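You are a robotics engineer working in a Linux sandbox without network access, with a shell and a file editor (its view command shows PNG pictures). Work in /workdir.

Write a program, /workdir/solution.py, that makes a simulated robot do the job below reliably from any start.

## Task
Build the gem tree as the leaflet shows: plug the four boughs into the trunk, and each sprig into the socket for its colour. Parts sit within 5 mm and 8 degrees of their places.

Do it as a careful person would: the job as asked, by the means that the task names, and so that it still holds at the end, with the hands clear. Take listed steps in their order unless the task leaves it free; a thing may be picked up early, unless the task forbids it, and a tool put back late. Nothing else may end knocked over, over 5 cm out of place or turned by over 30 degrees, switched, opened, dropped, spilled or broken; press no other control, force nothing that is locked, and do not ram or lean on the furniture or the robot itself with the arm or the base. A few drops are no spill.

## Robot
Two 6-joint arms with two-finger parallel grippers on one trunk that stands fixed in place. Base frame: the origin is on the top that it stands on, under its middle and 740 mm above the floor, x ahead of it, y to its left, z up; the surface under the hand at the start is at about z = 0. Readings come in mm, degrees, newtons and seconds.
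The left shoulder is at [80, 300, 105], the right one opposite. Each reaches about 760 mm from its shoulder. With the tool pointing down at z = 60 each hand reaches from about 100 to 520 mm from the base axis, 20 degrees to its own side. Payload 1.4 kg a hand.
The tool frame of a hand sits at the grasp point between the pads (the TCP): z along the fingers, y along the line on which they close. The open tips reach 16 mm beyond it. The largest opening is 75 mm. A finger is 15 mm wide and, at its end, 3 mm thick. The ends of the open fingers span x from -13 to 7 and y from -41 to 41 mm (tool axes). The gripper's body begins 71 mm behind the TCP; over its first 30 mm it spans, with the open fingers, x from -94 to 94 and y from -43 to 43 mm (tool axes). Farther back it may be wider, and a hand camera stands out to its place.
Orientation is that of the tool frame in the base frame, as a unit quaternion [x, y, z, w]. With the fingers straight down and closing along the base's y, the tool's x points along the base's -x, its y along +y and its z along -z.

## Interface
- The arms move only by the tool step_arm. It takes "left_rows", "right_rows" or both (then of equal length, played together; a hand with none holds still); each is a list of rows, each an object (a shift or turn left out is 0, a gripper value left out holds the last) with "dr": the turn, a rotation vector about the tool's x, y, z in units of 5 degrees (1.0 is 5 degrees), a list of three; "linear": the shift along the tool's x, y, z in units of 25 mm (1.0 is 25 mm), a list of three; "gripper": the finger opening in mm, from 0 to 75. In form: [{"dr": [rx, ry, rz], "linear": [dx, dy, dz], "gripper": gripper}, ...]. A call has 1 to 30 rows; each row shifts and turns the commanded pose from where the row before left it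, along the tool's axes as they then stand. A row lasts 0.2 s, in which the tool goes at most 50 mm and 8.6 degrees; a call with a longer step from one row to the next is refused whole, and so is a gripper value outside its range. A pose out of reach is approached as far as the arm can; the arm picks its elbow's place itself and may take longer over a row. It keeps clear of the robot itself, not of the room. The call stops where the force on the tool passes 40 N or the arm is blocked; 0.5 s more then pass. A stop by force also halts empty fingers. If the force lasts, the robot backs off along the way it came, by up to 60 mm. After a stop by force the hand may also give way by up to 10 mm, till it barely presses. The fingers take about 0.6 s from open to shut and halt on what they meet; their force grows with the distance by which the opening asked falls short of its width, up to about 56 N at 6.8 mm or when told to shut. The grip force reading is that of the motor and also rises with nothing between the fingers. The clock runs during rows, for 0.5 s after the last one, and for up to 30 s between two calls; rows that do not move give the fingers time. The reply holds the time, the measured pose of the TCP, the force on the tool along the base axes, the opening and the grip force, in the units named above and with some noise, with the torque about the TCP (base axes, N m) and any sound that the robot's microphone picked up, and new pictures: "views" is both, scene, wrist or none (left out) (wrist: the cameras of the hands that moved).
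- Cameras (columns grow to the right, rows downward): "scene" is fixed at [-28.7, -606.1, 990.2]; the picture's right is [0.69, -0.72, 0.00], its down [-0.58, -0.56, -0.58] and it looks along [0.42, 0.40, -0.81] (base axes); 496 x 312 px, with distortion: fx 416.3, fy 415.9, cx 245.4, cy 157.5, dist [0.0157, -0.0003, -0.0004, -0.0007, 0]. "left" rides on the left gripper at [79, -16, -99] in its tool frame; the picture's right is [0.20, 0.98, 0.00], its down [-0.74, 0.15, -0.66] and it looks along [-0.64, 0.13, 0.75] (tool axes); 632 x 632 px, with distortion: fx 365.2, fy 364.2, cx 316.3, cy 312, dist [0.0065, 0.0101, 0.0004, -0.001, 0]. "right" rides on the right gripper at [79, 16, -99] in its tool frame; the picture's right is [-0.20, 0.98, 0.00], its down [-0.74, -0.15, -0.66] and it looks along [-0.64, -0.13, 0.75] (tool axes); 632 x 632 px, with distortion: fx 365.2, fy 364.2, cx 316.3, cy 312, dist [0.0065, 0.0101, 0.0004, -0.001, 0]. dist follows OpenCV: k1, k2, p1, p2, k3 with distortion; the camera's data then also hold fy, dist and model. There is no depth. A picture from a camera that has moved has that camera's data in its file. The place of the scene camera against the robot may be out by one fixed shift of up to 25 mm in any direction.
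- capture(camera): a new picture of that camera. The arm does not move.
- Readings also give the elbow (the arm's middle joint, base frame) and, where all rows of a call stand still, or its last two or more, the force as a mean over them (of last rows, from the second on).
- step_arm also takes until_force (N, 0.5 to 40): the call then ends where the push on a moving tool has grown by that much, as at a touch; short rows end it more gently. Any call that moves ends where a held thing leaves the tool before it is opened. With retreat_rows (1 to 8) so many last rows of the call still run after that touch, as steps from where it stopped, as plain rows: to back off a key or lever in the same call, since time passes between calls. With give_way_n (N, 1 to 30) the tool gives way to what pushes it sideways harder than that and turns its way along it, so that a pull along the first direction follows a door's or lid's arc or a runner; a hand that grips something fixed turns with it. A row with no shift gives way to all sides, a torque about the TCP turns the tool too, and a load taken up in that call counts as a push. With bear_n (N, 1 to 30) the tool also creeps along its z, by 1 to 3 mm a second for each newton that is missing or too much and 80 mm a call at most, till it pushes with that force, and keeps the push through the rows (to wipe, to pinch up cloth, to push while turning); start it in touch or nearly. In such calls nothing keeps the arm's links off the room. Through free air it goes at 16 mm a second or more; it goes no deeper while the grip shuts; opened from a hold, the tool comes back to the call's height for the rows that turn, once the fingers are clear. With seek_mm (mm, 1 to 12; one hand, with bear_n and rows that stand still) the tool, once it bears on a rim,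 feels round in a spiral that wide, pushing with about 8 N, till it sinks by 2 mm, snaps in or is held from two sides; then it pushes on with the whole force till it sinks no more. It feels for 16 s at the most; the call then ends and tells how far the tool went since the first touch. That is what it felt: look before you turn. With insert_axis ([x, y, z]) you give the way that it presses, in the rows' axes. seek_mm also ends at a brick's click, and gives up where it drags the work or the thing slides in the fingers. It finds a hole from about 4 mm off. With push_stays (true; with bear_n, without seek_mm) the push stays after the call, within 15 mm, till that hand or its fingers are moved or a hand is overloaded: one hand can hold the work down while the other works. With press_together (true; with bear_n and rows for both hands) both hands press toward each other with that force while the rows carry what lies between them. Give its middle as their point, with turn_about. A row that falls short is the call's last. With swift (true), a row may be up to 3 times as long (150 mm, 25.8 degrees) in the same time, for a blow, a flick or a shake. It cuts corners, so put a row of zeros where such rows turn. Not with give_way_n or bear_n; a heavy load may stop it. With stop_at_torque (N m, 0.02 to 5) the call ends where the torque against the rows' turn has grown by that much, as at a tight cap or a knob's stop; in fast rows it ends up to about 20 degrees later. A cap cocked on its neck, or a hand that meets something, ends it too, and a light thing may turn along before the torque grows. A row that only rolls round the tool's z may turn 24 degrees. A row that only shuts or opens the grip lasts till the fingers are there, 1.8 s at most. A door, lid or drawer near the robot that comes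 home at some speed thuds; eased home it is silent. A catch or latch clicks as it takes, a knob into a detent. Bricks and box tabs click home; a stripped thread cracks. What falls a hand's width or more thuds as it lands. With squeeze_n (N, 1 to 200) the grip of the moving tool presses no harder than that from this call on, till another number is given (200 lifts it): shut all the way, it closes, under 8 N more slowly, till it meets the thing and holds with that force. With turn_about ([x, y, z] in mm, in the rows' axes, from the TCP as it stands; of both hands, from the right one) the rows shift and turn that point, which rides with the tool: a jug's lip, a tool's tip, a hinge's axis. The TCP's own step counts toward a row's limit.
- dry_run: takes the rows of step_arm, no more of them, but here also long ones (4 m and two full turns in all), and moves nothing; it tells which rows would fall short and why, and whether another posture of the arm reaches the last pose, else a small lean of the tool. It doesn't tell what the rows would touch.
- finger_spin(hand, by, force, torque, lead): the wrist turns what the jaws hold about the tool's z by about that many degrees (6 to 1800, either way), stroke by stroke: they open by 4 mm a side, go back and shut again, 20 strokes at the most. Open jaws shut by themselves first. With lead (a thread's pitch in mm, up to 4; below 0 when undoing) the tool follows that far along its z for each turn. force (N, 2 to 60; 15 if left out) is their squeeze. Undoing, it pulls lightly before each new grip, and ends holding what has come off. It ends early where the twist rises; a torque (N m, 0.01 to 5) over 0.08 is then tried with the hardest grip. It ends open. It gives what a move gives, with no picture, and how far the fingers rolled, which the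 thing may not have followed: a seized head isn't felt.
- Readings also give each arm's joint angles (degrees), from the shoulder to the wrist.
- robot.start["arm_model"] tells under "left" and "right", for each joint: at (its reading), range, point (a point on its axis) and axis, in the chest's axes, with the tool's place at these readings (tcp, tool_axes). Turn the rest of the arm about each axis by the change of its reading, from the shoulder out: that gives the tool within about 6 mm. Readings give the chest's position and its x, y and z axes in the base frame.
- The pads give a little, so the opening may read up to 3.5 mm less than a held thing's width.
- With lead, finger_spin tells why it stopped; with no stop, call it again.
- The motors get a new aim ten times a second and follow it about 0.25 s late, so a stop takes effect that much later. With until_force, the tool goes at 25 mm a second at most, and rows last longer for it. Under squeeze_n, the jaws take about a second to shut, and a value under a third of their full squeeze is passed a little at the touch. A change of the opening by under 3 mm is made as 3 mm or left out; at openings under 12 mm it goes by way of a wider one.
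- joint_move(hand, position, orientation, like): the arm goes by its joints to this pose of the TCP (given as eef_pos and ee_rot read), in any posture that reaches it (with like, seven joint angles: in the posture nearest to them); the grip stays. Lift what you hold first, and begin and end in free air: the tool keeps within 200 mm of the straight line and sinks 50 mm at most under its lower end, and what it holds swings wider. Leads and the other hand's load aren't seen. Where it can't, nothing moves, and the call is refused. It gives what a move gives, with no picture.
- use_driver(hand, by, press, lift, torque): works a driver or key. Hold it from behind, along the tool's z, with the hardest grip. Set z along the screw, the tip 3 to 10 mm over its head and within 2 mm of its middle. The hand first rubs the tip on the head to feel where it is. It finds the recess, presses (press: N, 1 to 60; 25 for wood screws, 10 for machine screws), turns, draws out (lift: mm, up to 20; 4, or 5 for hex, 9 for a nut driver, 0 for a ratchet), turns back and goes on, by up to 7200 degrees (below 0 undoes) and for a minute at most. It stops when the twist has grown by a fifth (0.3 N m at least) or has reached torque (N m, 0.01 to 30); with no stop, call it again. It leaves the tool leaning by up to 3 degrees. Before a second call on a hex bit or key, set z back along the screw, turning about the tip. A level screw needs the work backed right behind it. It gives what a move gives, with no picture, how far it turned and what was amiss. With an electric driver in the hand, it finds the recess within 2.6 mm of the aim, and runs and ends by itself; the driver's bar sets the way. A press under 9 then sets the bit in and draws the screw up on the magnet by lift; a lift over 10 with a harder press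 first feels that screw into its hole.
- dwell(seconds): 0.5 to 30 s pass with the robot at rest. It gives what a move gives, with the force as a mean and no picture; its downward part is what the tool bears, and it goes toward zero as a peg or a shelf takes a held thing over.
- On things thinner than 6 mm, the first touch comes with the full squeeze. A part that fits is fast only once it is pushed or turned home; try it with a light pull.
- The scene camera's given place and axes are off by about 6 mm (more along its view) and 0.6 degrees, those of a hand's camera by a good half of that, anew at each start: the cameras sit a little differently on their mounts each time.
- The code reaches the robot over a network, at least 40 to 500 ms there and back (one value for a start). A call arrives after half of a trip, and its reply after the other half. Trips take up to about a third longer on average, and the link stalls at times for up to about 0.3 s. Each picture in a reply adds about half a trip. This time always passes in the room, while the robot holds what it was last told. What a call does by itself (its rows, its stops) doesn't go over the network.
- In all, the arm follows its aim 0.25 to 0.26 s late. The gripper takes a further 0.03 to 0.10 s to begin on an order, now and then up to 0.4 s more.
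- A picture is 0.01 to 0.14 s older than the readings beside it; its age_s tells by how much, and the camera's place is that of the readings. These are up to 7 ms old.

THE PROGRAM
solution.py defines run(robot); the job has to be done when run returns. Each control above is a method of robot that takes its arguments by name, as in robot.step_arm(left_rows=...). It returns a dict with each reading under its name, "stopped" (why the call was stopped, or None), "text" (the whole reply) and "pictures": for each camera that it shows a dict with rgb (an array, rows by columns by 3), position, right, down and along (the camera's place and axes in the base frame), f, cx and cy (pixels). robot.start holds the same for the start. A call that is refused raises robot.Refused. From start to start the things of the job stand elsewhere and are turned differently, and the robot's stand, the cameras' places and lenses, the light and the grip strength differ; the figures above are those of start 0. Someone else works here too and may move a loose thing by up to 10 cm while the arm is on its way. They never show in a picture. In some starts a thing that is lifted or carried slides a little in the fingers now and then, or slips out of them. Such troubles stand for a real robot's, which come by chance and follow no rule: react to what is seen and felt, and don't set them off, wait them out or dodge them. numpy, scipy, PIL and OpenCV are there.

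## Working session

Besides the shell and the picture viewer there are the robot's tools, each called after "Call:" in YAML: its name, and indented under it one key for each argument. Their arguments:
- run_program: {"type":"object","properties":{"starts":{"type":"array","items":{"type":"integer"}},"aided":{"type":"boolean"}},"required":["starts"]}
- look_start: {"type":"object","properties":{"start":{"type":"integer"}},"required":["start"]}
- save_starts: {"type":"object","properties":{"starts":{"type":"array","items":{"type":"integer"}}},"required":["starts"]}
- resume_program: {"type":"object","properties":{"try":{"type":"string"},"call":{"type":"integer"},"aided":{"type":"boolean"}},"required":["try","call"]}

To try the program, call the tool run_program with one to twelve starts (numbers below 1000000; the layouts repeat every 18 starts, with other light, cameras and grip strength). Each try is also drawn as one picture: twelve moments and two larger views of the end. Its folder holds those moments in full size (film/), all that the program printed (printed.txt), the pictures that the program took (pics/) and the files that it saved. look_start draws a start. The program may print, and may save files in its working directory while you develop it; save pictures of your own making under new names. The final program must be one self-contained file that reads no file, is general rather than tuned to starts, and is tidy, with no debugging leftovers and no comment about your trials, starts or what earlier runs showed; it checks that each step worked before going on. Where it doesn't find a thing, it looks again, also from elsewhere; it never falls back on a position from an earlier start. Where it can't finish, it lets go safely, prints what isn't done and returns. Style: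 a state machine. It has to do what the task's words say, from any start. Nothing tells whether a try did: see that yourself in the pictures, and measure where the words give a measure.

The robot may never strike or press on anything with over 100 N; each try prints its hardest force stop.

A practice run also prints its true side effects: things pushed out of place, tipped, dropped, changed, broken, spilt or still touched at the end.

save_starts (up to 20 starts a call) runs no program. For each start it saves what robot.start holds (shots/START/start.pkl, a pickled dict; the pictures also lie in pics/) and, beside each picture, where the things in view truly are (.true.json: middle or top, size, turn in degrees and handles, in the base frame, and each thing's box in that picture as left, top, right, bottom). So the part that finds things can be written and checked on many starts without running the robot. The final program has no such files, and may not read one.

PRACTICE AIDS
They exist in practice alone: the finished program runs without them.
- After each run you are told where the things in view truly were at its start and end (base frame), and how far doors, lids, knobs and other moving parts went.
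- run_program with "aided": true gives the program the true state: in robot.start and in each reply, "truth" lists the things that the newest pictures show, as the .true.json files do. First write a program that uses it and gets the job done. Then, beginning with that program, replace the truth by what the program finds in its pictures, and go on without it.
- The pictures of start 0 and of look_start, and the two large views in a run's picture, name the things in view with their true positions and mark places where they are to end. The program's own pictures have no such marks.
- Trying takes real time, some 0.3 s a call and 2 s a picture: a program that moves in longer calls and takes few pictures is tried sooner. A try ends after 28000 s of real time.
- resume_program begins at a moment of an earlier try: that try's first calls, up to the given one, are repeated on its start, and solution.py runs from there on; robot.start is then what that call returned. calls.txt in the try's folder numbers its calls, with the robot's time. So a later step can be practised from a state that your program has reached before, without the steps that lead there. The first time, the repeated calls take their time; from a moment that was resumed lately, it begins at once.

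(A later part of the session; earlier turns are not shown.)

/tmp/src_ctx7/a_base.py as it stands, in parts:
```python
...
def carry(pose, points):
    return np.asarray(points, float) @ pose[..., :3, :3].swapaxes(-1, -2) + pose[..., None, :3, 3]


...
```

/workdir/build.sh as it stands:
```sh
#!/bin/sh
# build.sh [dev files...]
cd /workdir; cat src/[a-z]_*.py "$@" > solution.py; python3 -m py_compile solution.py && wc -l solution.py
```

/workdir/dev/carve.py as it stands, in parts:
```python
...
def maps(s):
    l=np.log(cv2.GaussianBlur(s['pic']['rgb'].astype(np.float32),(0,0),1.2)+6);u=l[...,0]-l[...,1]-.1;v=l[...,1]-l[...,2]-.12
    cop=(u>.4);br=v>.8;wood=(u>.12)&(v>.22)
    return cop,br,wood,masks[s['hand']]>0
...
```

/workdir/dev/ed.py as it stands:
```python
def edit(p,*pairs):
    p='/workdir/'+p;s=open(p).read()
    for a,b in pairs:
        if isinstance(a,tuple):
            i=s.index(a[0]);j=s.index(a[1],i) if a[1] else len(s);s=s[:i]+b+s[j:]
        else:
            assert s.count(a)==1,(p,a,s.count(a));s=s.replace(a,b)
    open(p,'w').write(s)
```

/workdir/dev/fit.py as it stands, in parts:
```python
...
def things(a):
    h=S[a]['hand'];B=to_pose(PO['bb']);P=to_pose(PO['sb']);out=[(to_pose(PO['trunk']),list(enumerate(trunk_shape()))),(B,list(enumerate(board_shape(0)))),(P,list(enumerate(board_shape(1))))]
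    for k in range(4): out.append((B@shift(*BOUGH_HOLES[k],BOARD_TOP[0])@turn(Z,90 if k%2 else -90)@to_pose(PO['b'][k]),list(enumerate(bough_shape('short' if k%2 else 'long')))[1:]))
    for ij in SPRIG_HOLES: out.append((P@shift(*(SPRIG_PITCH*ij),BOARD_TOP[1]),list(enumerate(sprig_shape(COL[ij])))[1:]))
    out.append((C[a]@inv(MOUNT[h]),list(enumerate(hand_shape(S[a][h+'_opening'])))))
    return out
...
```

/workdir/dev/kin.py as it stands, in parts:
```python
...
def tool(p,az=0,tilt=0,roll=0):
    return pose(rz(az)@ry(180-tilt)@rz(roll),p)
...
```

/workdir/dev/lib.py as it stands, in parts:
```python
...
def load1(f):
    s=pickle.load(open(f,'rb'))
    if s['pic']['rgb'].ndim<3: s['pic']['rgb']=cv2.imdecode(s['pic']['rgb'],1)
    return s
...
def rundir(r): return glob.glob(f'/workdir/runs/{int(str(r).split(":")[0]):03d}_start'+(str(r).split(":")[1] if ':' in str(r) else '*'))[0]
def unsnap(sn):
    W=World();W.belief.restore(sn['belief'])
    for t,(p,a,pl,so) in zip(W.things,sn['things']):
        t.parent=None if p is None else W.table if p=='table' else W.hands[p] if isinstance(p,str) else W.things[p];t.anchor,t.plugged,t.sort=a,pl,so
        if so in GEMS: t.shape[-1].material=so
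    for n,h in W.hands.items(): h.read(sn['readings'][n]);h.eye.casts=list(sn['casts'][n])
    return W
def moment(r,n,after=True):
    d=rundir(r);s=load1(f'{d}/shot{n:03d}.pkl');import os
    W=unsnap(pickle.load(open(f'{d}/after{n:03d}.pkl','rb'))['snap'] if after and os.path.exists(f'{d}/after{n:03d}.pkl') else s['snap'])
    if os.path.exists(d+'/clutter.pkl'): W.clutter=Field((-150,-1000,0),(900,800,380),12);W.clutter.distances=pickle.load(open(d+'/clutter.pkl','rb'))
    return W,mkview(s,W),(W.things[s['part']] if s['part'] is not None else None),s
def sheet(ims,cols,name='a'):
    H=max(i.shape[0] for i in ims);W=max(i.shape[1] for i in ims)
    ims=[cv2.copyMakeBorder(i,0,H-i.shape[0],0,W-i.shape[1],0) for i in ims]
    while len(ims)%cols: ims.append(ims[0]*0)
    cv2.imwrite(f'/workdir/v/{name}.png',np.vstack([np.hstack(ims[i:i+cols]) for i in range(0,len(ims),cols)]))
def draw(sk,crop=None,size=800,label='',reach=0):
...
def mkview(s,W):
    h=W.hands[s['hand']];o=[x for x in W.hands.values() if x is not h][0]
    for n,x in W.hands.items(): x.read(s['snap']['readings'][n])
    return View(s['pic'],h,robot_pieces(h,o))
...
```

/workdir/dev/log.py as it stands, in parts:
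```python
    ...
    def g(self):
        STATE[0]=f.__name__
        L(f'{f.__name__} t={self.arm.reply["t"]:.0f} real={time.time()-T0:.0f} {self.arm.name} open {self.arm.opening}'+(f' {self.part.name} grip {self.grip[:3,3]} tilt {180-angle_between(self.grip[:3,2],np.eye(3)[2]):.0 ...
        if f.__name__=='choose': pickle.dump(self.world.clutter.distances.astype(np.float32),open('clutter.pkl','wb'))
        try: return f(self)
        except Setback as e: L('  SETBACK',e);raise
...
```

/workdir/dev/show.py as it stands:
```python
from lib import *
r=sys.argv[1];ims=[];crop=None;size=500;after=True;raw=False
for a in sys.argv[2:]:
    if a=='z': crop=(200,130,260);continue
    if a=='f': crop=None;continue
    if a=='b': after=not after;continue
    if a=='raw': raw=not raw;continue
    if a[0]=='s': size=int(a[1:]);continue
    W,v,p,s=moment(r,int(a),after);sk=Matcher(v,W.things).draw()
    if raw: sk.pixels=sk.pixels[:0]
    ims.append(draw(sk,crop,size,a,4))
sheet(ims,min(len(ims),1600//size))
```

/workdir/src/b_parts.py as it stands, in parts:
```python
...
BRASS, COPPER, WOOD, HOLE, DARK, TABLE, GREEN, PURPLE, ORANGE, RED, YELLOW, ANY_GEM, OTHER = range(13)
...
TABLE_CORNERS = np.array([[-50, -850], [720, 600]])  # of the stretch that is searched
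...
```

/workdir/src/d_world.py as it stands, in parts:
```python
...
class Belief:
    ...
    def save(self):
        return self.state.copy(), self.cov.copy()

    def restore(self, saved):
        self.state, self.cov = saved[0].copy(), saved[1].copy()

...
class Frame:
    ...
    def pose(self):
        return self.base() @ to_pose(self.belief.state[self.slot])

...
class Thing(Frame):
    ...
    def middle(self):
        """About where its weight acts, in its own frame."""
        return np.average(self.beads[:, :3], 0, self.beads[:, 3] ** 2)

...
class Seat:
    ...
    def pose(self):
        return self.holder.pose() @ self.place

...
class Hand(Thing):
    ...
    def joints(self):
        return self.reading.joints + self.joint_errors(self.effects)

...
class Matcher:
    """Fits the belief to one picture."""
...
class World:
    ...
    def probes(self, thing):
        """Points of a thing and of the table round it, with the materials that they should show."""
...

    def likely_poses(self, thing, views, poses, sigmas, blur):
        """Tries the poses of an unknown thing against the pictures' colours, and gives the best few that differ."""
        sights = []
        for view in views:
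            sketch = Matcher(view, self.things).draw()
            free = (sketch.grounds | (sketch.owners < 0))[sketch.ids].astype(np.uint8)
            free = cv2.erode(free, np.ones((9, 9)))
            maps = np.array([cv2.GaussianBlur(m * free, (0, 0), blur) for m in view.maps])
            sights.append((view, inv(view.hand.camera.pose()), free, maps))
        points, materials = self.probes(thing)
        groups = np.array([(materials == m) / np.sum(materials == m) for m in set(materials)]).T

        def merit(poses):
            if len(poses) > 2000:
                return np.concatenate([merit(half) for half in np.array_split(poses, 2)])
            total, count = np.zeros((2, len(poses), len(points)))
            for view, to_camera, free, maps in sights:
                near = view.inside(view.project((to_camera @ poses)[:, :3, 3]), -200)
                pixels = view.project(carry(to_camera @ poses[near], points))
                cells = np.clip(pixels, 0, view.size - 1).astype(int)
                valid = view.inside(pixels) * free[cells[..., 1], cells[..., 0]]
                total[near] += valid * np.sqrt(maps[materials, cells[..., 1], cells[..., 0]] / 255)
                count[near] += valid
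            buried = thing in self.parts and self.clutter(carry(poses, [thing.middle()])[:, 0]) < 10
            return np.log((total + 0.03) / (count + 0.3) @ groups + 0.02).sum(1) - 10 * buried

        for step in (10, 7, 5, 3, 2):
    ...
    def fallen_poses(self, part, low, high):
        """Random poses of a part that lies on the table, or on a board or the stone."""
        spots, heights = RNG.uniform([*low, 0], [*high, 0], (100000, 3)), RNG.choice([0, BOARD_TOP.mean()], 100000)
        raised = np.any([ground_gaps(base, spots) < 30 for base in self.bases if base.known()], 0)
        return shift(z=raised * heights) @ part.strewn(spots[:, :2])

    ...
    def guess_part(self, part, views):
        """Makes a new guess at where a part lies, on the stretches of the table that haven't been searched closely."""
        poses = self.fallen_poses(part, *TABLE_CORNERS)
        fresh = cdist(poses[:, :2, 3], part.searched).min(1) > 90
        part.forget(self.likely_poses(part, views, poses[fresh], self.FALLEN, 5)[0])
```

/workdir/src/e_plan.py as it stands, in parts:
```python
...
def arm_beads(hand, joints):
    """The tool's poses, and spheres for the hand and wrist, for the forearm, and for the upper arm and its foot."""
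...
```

```bash
cd /workdir/dev; python3 show.py 027:243 s400 raw 99 108 110 111 136 163 164 176; cat lib.py | head -40
```

```text
import glob,pickle,sys,time
for _f in sorted(glob.glob('/workdir/src/[a-z]_*.py')): exec(compile(open(_f).read(),_f,'exec'),globals())
np.set_printoptions(precision=2,suppress=True,linewidth=170)
def load1(f):
    s=pickle.load(open(f,'rb'))
    if s['pic']['rgb'].ndim<3: s['pic']['rgb']=cv2.imdecode(s['pic']['rgb'],1)
    return s
def load(d): return [load1(f) for f in sorted(glob.glob(d+'/shot*.pkl'))]
def rundir(r): return glob.glob(f'/workdir/runs/{int(str(r).split(":")[0]):03d}_start'+(str(r).split(":")[1] if ':' in str(r) else '*'))[0]
def unsnap(sn):
    W=World();W.belief.restore(sn['belief'])
    for t,(p,a,pl,so) in zip(W.things,sn['things']):
        t.parent=None if p is None else W.table if p=='table' else W.hands[p] if isinstance(p,str) else W.things[p];t.anchor,t.plugged,t.sort=a,pl,so
        if so in GEMS: t.shape[-1].material=so
    for n,h in W.hands.items(): h.read(sn['readings'][n]);h.eye.casts=list(sn['casts'][n])
    return W
def moment(r,n,after=True):
    d=rundir(r);s=load1(f'{d}/shot{n:03d}.pkl');import os
    W=unsnap(pickle.load(open(f'{d}/after{n:03d}.pkl','rb'))['snap'] if after and os.path.exists(f'{d}/after{n:03d}.pkl') else s['snap'])
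    if os.path.exists(d+'/clutter.pkl'): W.clutter=Field((-150,-1000,0),(900,800,380),12);W.clutter.distances=pickle.load(open(d+'/clutter.pkl','rb'))
    return W,mkview(s,W),(W.things[s['part']] if s['part'] is not None else None),s
def sheet(ims,cols,name='a'):
    H=max(i.shape[0] for i in ims);W=max(i.shape[1] for i in ims)
    ims=[cv2.copyMakeBorder(i,0,H-i.shape[0],0,W-i.shape[1],0) for i in ims]
    while len(ims)%cols: ims.append(ims[0]*0)
    cv2.imwrite(f'/workdir/v/{name}.png',np.vstack([np.hstack(ims[i:i+cols]) for i in range(0,len(ims),cols)]))
def draw(sk,crop=None,size=800,label='',reach=0):
    x0,y0,w=crop or (0,0,632);k=size/w
    im=cv2.warpAffine(sk.view.rgb[:,:,::-1],np.array([[-k,0,size-1+k*x0],[0,-k,size-1+k*y0]]),(size,size),flags=cv2.INTER_CUBIC)
    col=[(255,255,0)]*len(sk.pixels)
    if reach and len(sk.pixels):
        r,f=sk.find_edges(reach);col=[(0,255,0) if a and abs(b)<1 else (0,255,255) if a else (255,0,255) for a,b in zip(f,r)]
    for p,c in zip(sk.pixels,col):
        q=size-1-k*(p-[x0,y0]);cv2.circle(im,(int(q[0]*8),int(q[1]*8)),7,c,-1,cv2.LINE_AA,3)
    cv2.putText(im,label,(5,18),0,.55,(0,255,255),1);return im
def mkview(s,W):
    h=W.hands[s['hand']];o=[x for x in W.hands.values() if x is not h][0]
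    for n,x in W.hands.items(): x.read(s['snap']['readings'][n])
    return View(s['pic'],h,robot_pieces(h,o))
def xyh(t): p=t.pose();return np.r_[p[:3,3],np.degrees(np.arctan2(p[1,0],p[0,0]))].round(1)
```

View /workdir/v/a.png

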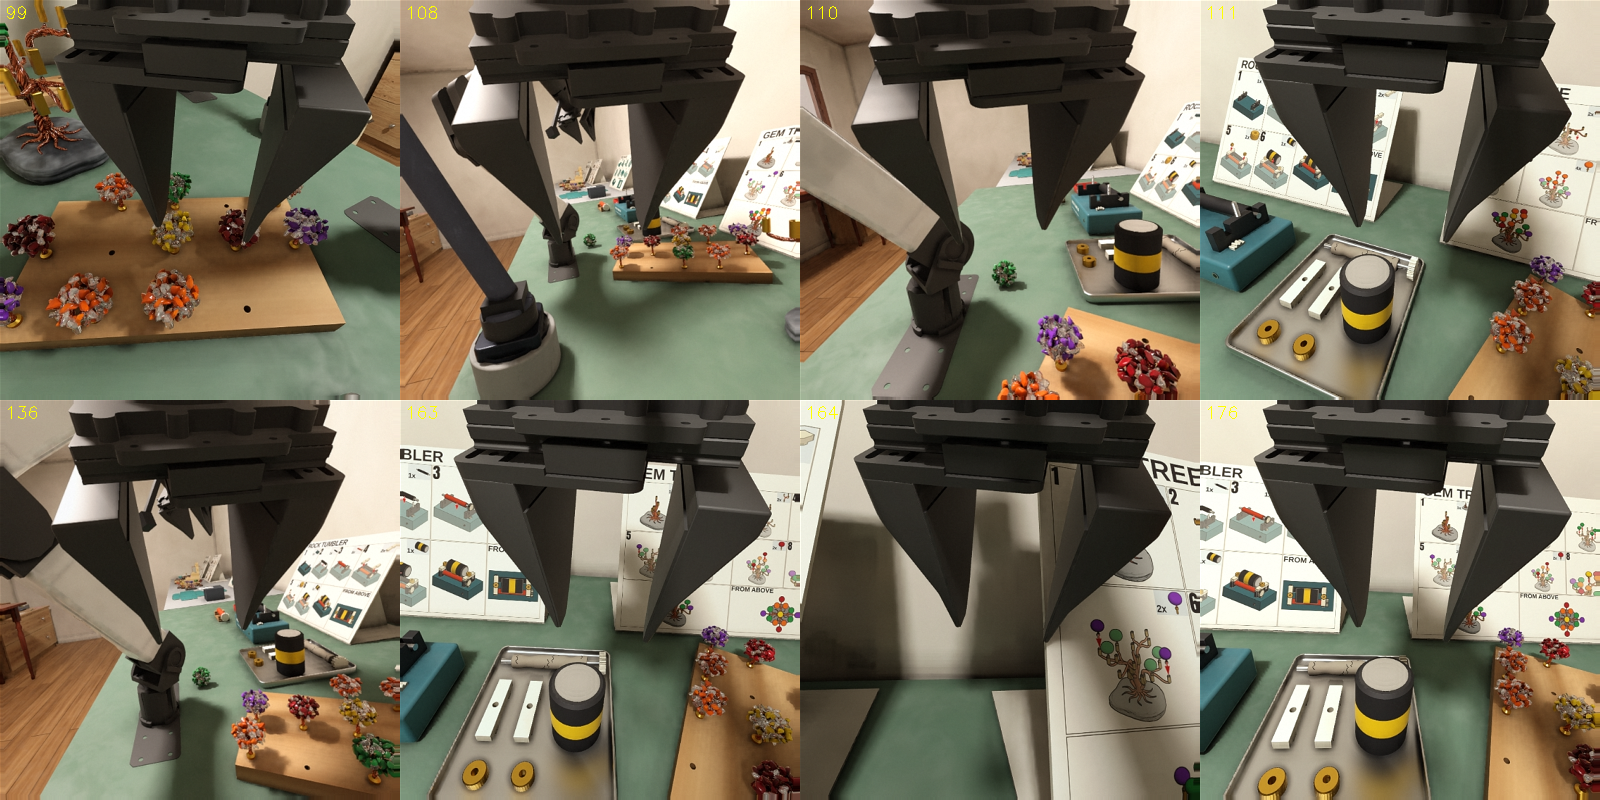

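```bash
cd /workdir/dev; cat > t11.py <<'E'
from lib import *
W,v,p,s=moment('027:243',111)
d=rundir('027:243')
views=[mkview(load1(f'{d}/shot{n:03d}.pkl'),W) for n in range(99,112)]
print('clutter at true',W.clutter(np.array([[142,384,20.],[142,384,14.],[150,375,20]])))
print([ (len(x.points),x.material) for x in p.shape], p.sort, p.middle())
pts,mats=W.probes(p);print(np.unique(mats,return_counts=True))
p.searched=[p.pose()[:2,3]]
poses=W.fallen_poses(p,*TABLE_CORNERS)
for b in W.likely_poses(p,views,poses,W.FALLEN,5): print(carry(b,[p.middle()])[0])
poses=W.fallen_poses(p,np.array([100,340]),np.array([180,420]))
for b in W.likely_poses(p,views,poses,W.FALLEN,5): print('near',carry(b,[p.middle()])[0],b[:3,2])
v=views[11]
ims=[cv2.resize(cv2.flip(x,-1),(400,400)) for x in (v.rgb[:,:,::-1],cv2.cvtColor(v.maps[GREEN],8),cv2.cvtColor(v.maps[TABLE],8))]
sk=Matcher(v,W.things).draw();free=(sk.grounds|(sk.owners<0))[sk.ids].astype(np.uint8)*255
ims.append(cv2.resize(cv2.flip(cv2.cvtColor(free,8),-1),(400,400)))
sheet(ims,4)
E
python3 t11.py
```

```text
clutter at true [124.2  124.2  118.94]
[(60, 0), (60, 0), (20, 1), (84, np.int64(6))] 6 [-0.    0.   30.04]
(array([0, 1, 6]), array([5, 3, 7]))
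[681.04 330.1  -30.72]
[646.51 306.58 -15.8 ]
[515.43   4.1   48.74]
[672.95 341.81  -3.97]
near [116.6  288.04  45.6 ] [ 0.85 -0.22  0.48]
near [128.81 321.13  42.13] [0.71 0.52 0.47]
near [121.37 341.43  27.39] [0.81 0.51 0.29]
```

View /workdir/v/a.png

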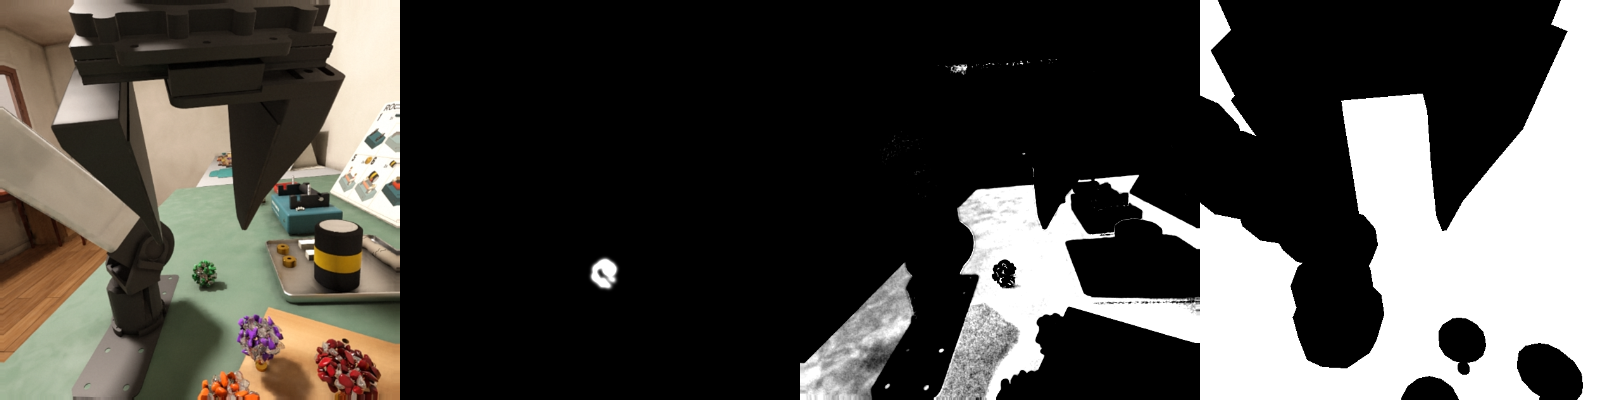

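```bash
cd /workdir/dev; cat > t12.py <<'E'
from lib import *
for n in (214,216,218,220,222):
    W,v,p,s=moment('027:227',n)
    h=v.hand;j=h.joints();tool,body,fore,upper=arm_beads(h,j)
    print(n,'tcp',tool[:3,3],'z',tool[:3,2],'x',tool[:3,0],'part',carry(p.pose(),[p.middle()])[0])
    al=np.vstack([body,fore]);g=W.clutter(al[:,:3])-al[:,3]
    for k in np.argsort(g)[:3]: print('    bead',k,al[k],g[k].round(1))
    print('    lowest',al[np.argmin(al[:,2]-al[:,3])])
D=W.clutter.distances;H=((D==0)*np.arange(1,D.shape[2]+1)).max(2)*12
xs=np.arange(-150,900,12);ys=np.arange(-1000,800,12)
ix=(xs>130)&(xs<480);iy=(ys>-30)&(ys<260)
print('     ',' '.join(f'{y:3d}' for y in ys[iy][::-1]))
for x,row in list(zip(xs[ix],H[ix][:,iy]))[::-1]: print(f'{x:4d}:',' '.join(f'{h:3d}' if h else '  .' for h in row[::-1]))
E
python3 t12.py; python3 show.py 027:227 s400 raw 210 211 212 213 214 221 222 226
```

```text
214 tcp [296.74   0.37  47.87] z [ 0.15  0.39 -0.91] x [-0.98 -0.09 -0.2 ] part [299.09   9.07  25.58]
    bead 3 [297.27 -10.09 140.25  25.  ] 59.2
    bead 1 [346.05  -5.54 150.23  25.  ] 76.0
    bead 2 [304.95 -54.12 122.75  25.  ] 82.5
    lowest [304.95 -54.12 122.75  25.  ]
216 tcp [299.22   0.35  48.2 ] z [ 0.06  0.39 -0.92] x [-0.99 -0.11 -0.11] part [298.93   8.74  25.92]
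    bead 3 [308.31  -9.68 140.18  25.  ] 61.6
    bead 1 [357.69  -4.09 145.69  25.  ] 76.2
    bead 2 [315.3  -53.62 122.17  25.  ] 81.1
    lowest [315.3  -53.62 122.17  25.  ]
218 tcp [299.18   0.28  48.44] z [ 0.07  0.39 -0.92] x [-0.99 -0.11 -0.12] part [298.86   8.61  25.99]
    bead 3 [307.09  -9.78 140.53  25.  ] 61.8
    bead 1 [356.43  -4.43 146.65  25.  ] 76.6
    bead 2 [314.09 -53.76 122.61  25.  ] 81.5
    lowest [314.09 -53.76 122.61  25.  ]
220 tcp [303.33   1.46  49.23] z [-0.05  0.41 -0.91] x [-0.92 -0.37 -0.12] part [299.11   8.53  25.45]
    bead 3 [315.21  -8.26 140.93  25.  ] 62.1
    bead 1 [361.32  10.19 146.72  25.  ] 73.9
    bead 2 [333.61 -48.22 121.74  25.  ] 77.7
    lowest [333.61 -48.22 121.74  25.  ]
222 tcp [302.08  11.24  36.33] z [-0.41 -0.32 -0.85] x [-0.91  0.14  0.39] part [298.83   9.57  26.71]
    bead 2 [354.86  59.42  95.81  25.  ] 19.7
    bead 0 [400.36  52.22  76.39  25.  ] 28.1
    bead 3 [354.97  14.49 112.72  25.  ] 42.1
    lowest [400.36  52.22  76.39  25.  ]
      248 236 224 212 200 188 176 164 152 140 128 116 104  92  80  68  56  44  32  20   8  -4 -16 -28
 474:  84  84  84  84  84  84  84  84   .   .   .   .   .   .   .   .   .   .   .   .   .   .   .   .
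 462:   .   .   .   .   .   .   .   .   .   .   .   .   .   .   .   .   .   .   .   .   .   .   .   .
 450:   .   .   .   .   .   .   .   .   .   .   .   .   .   .   .   .   .   .   .   .   .   .   .   .
 438:   .   .   .   .   .   .   .   .   .   .   .   .   .   .   .   .   .   .   .   .   .   .   .   .
 426:   .   .   .   .   .   .   .   .   .   .   .   .   .   .   .   .   .   .   .   .   .   .   .   .
 414:   .   .   .   .   .   .   .   .   .   .   .   .   .   .   .   .   .   .   .   .   .   .   .   .
 402:   .   .   .   .   .  12  12  12  12  12  12  12  12  12  12  12  12  12  12   .   .   .   .   .
 390:   .   .   .   .   .  24  24  24  24  24  24  24  24  24  24  24  24  24  24  12   .   .   .   .
 378:   .   .   .   .   .  24  36  36  36  36  36  36  36  36  36  36  36  36  36  12   .   .   .   .
 366:   .   .   .   .   .  24  36  36  48  48  48  48  48  48  48  48  48  48  36  24   .   .   .   .
 354:   .   .   .   .   .  36  36  48  48  48  48  60  48  60  60  60  60  48  36  36   .   .   .   .
 342:   .   .   .   .   .  36  36  48  48  60  60  60  60  60  60  60  60  48  48   .   .   .   .   .
 330:   .   .   .   .   .  36  48  48  60  60  72  72  72  72  72  72  60  60  60   .   .   .   .   .
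 318:   .   .   .   .   .  24  36  48  60  60  72  72  84  84  84  72  72  72  72   .   .   .   .   .
 306:   .   .   .   .   .  24  36  48  60  60  72  84  84  84  84  84  84  84   .   .   .   .   .   .
 294:   .   .   .   .   .  24  36  48  48  60  72  84  84  96  96  96  96  84   .   .   .   .   .   .
 282:   .   .   .   .   .  24  36  48  48  60  72  84  84  96 108 108  96  84   .   .   .   .   .   .
 270:   .   .   .   .   .  24  36  48  48  60  72  72  84  96 108 108 108  84   .   .   .   .   .   .
 258:   .   .   .   .   .  24  36  48  48  60  60  72  84  96 108 108 108  36   .   .   .   .   .   .
 246:   .   .   .   .   .  24  36  48  48  60  60  72  84  84  96 108  60  48   .   .   .   .   .   .
 234:   .   .   .  12  24  24  36  36  48  60  60  72  84  84  96  72  60  48   .   .   .   .   .   .
 222:   .   .   .  12  24  24  36  36  48  60  60  72  84  84  84  72  60  48   .   .   .   .   .   .
 210:   .   .   .  12  12  24  36  36  48  60  60  72  84  84  84  72  60  48   .   .   .   .   .   .
 198:   .   .   .   .   .   .   .   .   .   .   .   .   .   .   .   .   .   .   .   .   .   .   .   .
 186:   .   .   .   .   .   .   .   .   .   .   .   .   .   .   .   .   .   .   .   .   .   .   .   .
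 174:   .   .   .   .   .   .   .   .   .   .   .   .   .   .   .   .   .   .   .   .   .   .   .   .
 162:   .   .   .   .   .   .   .   .   .   .   .   .   .   .   .   .   .   .   .   .   .   .   .   .
 150:   .   .   .   .   .   .   .   .   .   .   .   .   .   .   .   .   .   .   .   .   .   .   .   .
 138:   .   .   .   .   .   .   .   .   .   .   .   .   .   .   .   .   .   .   .   .   .   .   .   .
```

View /workdir/v/a.png

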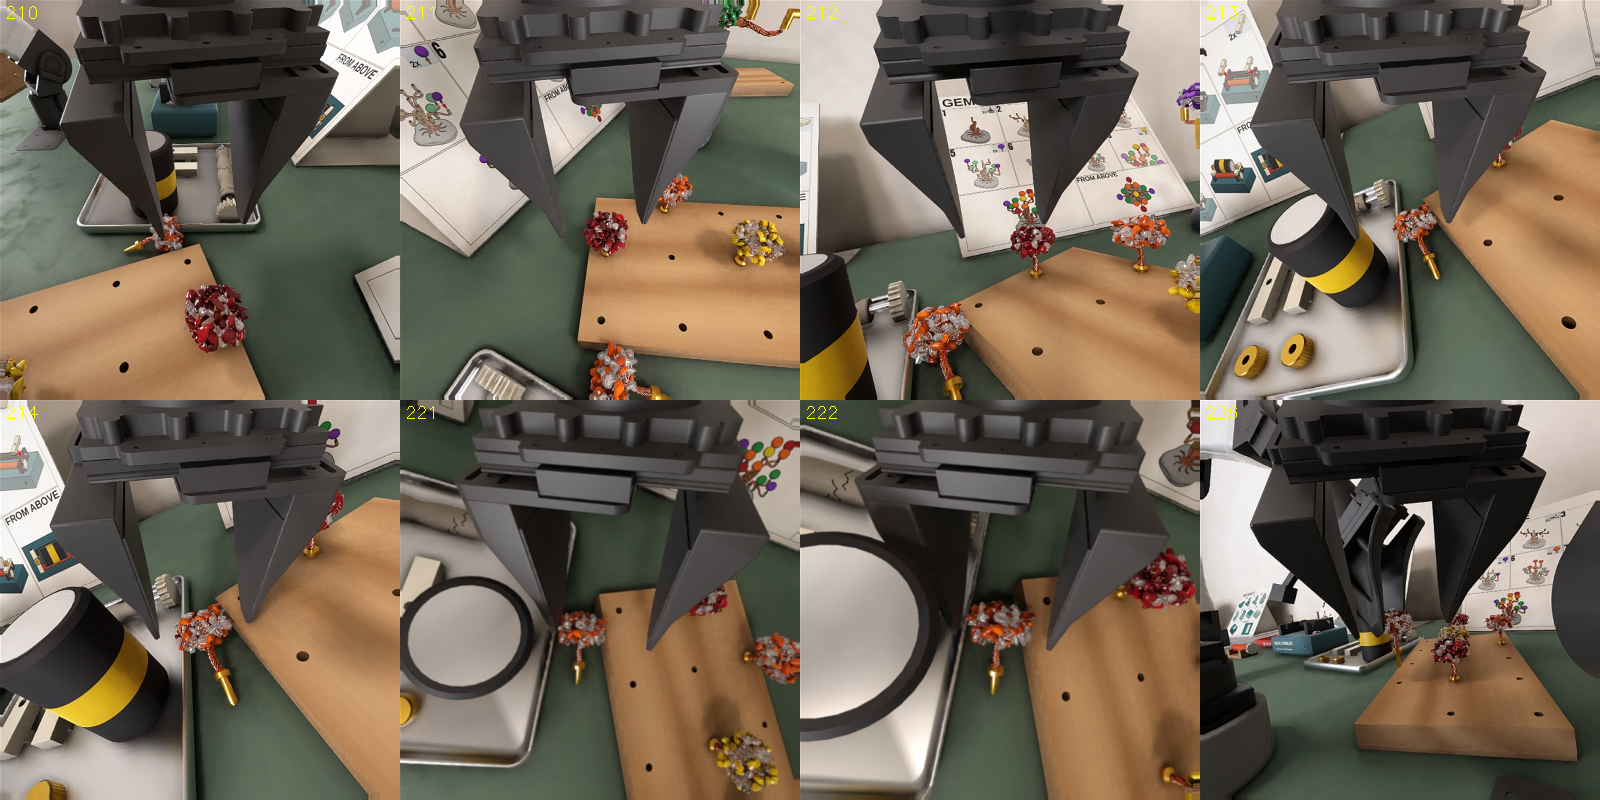

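```bash
cd /workdir; python3 - <<'E'
import sys; sys.path.insert(0,'dev')
from ed import edit
edit('src/d_world.py',
("""        groups = np.array([(materials == m) / np.sum(materials == m) for m in set(materials)]).T
""","""        groups = np.array([(materials == m) / np.sum(materials == m) for m in set(materials)]).T
        weights = [stress if m == thing.sort else 1 for m in set(materials)]
"""),
("""            buried = thing in self.parts and self.clutter(carry(poses, [thing.middle()])[:, 0]) < 10
            return np.log((total + 0.03) / (count + 0.3) @ groups + 0.02).sum(1) - 10 * buried
""","""            middles = carry(poses, [thing.middle()])[:, 0]
            buried = thing in self.parts and (self.clutter(middles) < 10) | (middles[:, Z] < 0)
            return np.log((total + 0.03) / (count + 0.3) @ groups + 0.02) @ weights - 10 * buried
"""),
('''    def likely_poses(self, thing, views, poses, sigmas, blur):
        """Tries the poses of an unknown thing against the pictures' colours, and gives the best few that differ."""
''','''    def likely_poses(self, thing, views, poses, sigmas, blur, stress=1):
        """Tries the poses of an unknown thing against the pictures' colours, and gives the best few that differ.
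        A stress lets a sprig's ball count for more than its stem, which the ball may hide."""
'''),
("self.likely_poses(part, views, poses[fresh], self.FALLEN, 5)[0]","self.likely_poses(part, views, poses[fresh], self.FALLEN, 5, stress=5)[0]"),
)
E
cd dev; cat > t13.py <<'E'
from lib import *
import re
cases=[]
for f in sorted(glob.glob('/workdir/runs/02[2-7]_start*/log.txt')):
    r=f.split('/')[3];r=r[:3]+':'+r.split('start')[1];cur=None;first=True
    for l in open(f):
        if l.startswith('search'): cur=[]
        elif cur is not None and l.startswith('   pic'): cur.append(int(re.match(r'\s+pic (\d+)',l).group(1)))
        elif cur is not None:
            if len(cur)>=13 and (not cases or cases[-1][0]!=r or cur[0]-cases[-1][2]>3): cases.append([r,cur,cur[-1]])
            elif len(cur)>=13: cases[-1][2]=cur[-1]
            cur=None
for r,pics,last in cases[int(sys.argv[1])::2]:
    pics=pics[-13:];d=rundir(r)
    W,v,p,s=moment(r,pics[-1])
    views=[mkview(load1(f'{d}/shot{n:03d}.pkl'),W) for n in pics]
    start=p.pose();out=[]
    poses=W.fallen_poses(p,*TABLE_CORNERS);poses=poses[norm(poses[:,:2,3]-start[:2,3],axis=1)>90]
    for st in (1,5):
        sv=W.belief.save();b=W.likely_poses(p,views,poses,W.FALLEN,5,st)[0];W.belief.restore(sv);out.append(carry(b,[p.middle()])[0].round())
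    k=W.things.index(p);found=None
    for n in range(last+1,last+8):
        try: W2=unsnap(load1(f'{d}/shot{n:03d}.pkl')['snap'])
        except Exception: break
        if W2.things[k].parent is W2.table: found=carry(W2.things[k].pose(),[p.middle()])[0].round();break
    print(r,pics[0],last,p.sort,'from',start[:2,3].round(),'old',out[0],'new',out[1],'found',found,flush=True)
E
export OMP_NUM_THREADS=1 OPENBLAS_NUM_THREADS=1; (timeout 560 python3 t13.py 0 > /tmp/a.txt 2>&1 & timeout 560 python3 t13.py 1 > /tmp/b.txt 2>&1; wait); cat /tmp/a.txt /tmp/b.txt
```

```text
024:22 223 235 10 from [395. 156.] old [335. 207.  32.] new [335. 202.  27.] found [335. 207.  37.]
024:49 190 202 8 from [269.  97.] old [ 28. -88.  26.] new [ 31. -83.  25.] found [ 24. -87.  20.]
026:0 282 294 10 from [354.   4.] old [202. -77.  36.] new [199. -73.  35.] found [208. -75.  21.]
027:248 175 187 8 from [344.  26.] old [ 270. -177.   15.] new [ 268. -178.   13.] found [ 271. -174.   20.]
024:30 150 162 7 from [222. 177.] old [159. -14.  13.] new [158. -14.  13.] found [158. -13.  15.]
024:81 142 219 7 from [432. 131.] old [392. 291.  32.] new [392. 294.  32.] found None
027:243 99 176 6 from [314. 219.] old [522.  38.  55.] new [126. 266.  52.] found None
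```

```bash
cd /workdir; python3 - <<'E'
import sys; sys.path.insert(0,'dev')
from ed import edit
edit('src/d_world.py',
("self.likely_poses(part, views, poses[fresh], self.FALLEN, 5, stress=5)[0]","self.likely_poses(part, views, poses[fresh], [4, 4, 0, 8, 8, 8], 5, stress=5)[0]"),
)
E
cd dev; sed -i 's/for st in (1,5):/for st in (5,5):/; s/poses,W.FALLEN,5,st/poses,[4,4,0,8,8,8],5,st/' t13.py
export OMP_NUM_THREADS=1 OPENBLAS_NUM_THREADS=1; (timeout 560 python3 t13.py 0 > /tmp/a.txt 2>&1 & timeout 560 python3 t13.py 1 > /tmp/b.txt 2>&1; wait); cat /tmp/a.txt /tmp/b.txt
```

```text
024:22 223 235 10 from [395. 156.] old [332. 219.  36.] new [332. 200.  29.] found [335. 207.  37.]
024:49 190 202 8 from [269.  97.] old [ 27. -88.  20.] new [ 27. -88.  21.] found [ 24. -87.  20.]
026:0 282 294 10 from [354.   4.] old [200. -65.  28.] new [201. -72.  34.] found [208. -75.  21.]
027:248 175 187 8 from [344.  26.] old [ 268. -173.   18.] new [ 268. -173.   18.] found [ 271. -174.   20.]
024:30 150 162 7 from [222. 177.] old [158.  -9.  15.] new [158. -11.  14.] found [158. -13.  15.]
024:81 142 219 7 from [432. 131.] old [391. 293.  31.] new [394. 297.  29.] found None
027:243 99 176 6 from [314. 219.] old [130. 340.  31.] new [130. 338.  33.] found None
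```

```bash
cd /workdir; ./build.sh; cp solution.py /workdir/final_candidate1.txt; awk 'length>120' solution.py | head; grep -n -i -E "open\(|pickle|truth\b|debug|trial|start [0-9]|TODO|import " solution.py | cut -c1-150; python3 -m pyflakes solution.py 2>&1 | head; sed -n 1,40p solution.py
```

```text
2153 solution.py
8:import itertools
9:from contextlib import suppress
10:from types import SimpleNamespace
12:import cv2
13:import numpy as np
14:from numpy.linalg import inv, norm
15:from scipy import ndimage
16:from scipy.optimize import linear_sum_assignment
17:from scipy.sparse.csgraph import dijkstra
18:from scipy.spatial import ConvexHull
19:from scipy.spatial.distance import cdist
20:from scipy.spatial.transform import Rotation
764:        truth = sketch.sigmas[sketch.piece] * sketch.scale
765:        sigmas = np.sqrt(truth ** 2 + 0.5 ** 2 + (0.4 * (reach - 3)) ** 2)
772:            shared = gram[7:, 7:] + np.eye(3) / (np.array([0.15, 0.15, 0.3]) ** 2 + truth[mine].mean() ** 2 / 2)
785:        truth = sketch.sigmas[sketch.piece]
786:        hits = found & (abs(offsets) < 1.3 + 1.5 * truth * sketch.scale)
python3.13: No module named pyflakes
"""Builds the gem tree: four boughs into the trunk, then each sprig into the cup for its colour.

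The hand cameras match solid models of the parts to their pictures.  One Kalman filter holds
the places of all things together with the errors of the arms and of the camera mounts.
A planner picks arm, grip and path for each part, and a state machine does and checks each step.
Units are mm, degrees and newtons; poses are 4 x 4 matrices in the base frame.
"""
import itertools
from contextlib import suppress
from types import SimpleNamespace

import cv2
import numpy as np
from numpy.linalg import inv, norm
from scipy import ndimage
from scipy.optimize import linear_sum_assignment
from scipy.sparse.csgraph import dijkstra
from scipy.spatial import ConvexHull
from scipy.spatial.distance import cdist
from scipy.spatial.transform import Rotation

RNG = np.random.default_rng(0)
X, Y, Z = 0, 1, 2


# ---------------------------------------------------------------- poses

def shift(x=0.0, y=0.0, z=0.0):
    x, y, z = np.broadcast_arrays(x, y, z)
    pose = np.tile(np.eye(4), x.shape + (1, 1))
    pose[..., X, 3], pose[..., Y, 3], pose[..., Z, 3] = x, y, z
    return pose


def turn(axis, degrees):
    angle = np.radians(degrees)
    pose = np.tile(np.eye(4), angle.shape + (1, 1))
    i, j = (axis + 1) % 3, (axis + 2) % 3
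    pose[..., i, i] = pose[..., j, j] = np.cos(angle)
    pose[..., j, i], pose[..., i, j] = np.sin(angle), -np.sin(angle)
```

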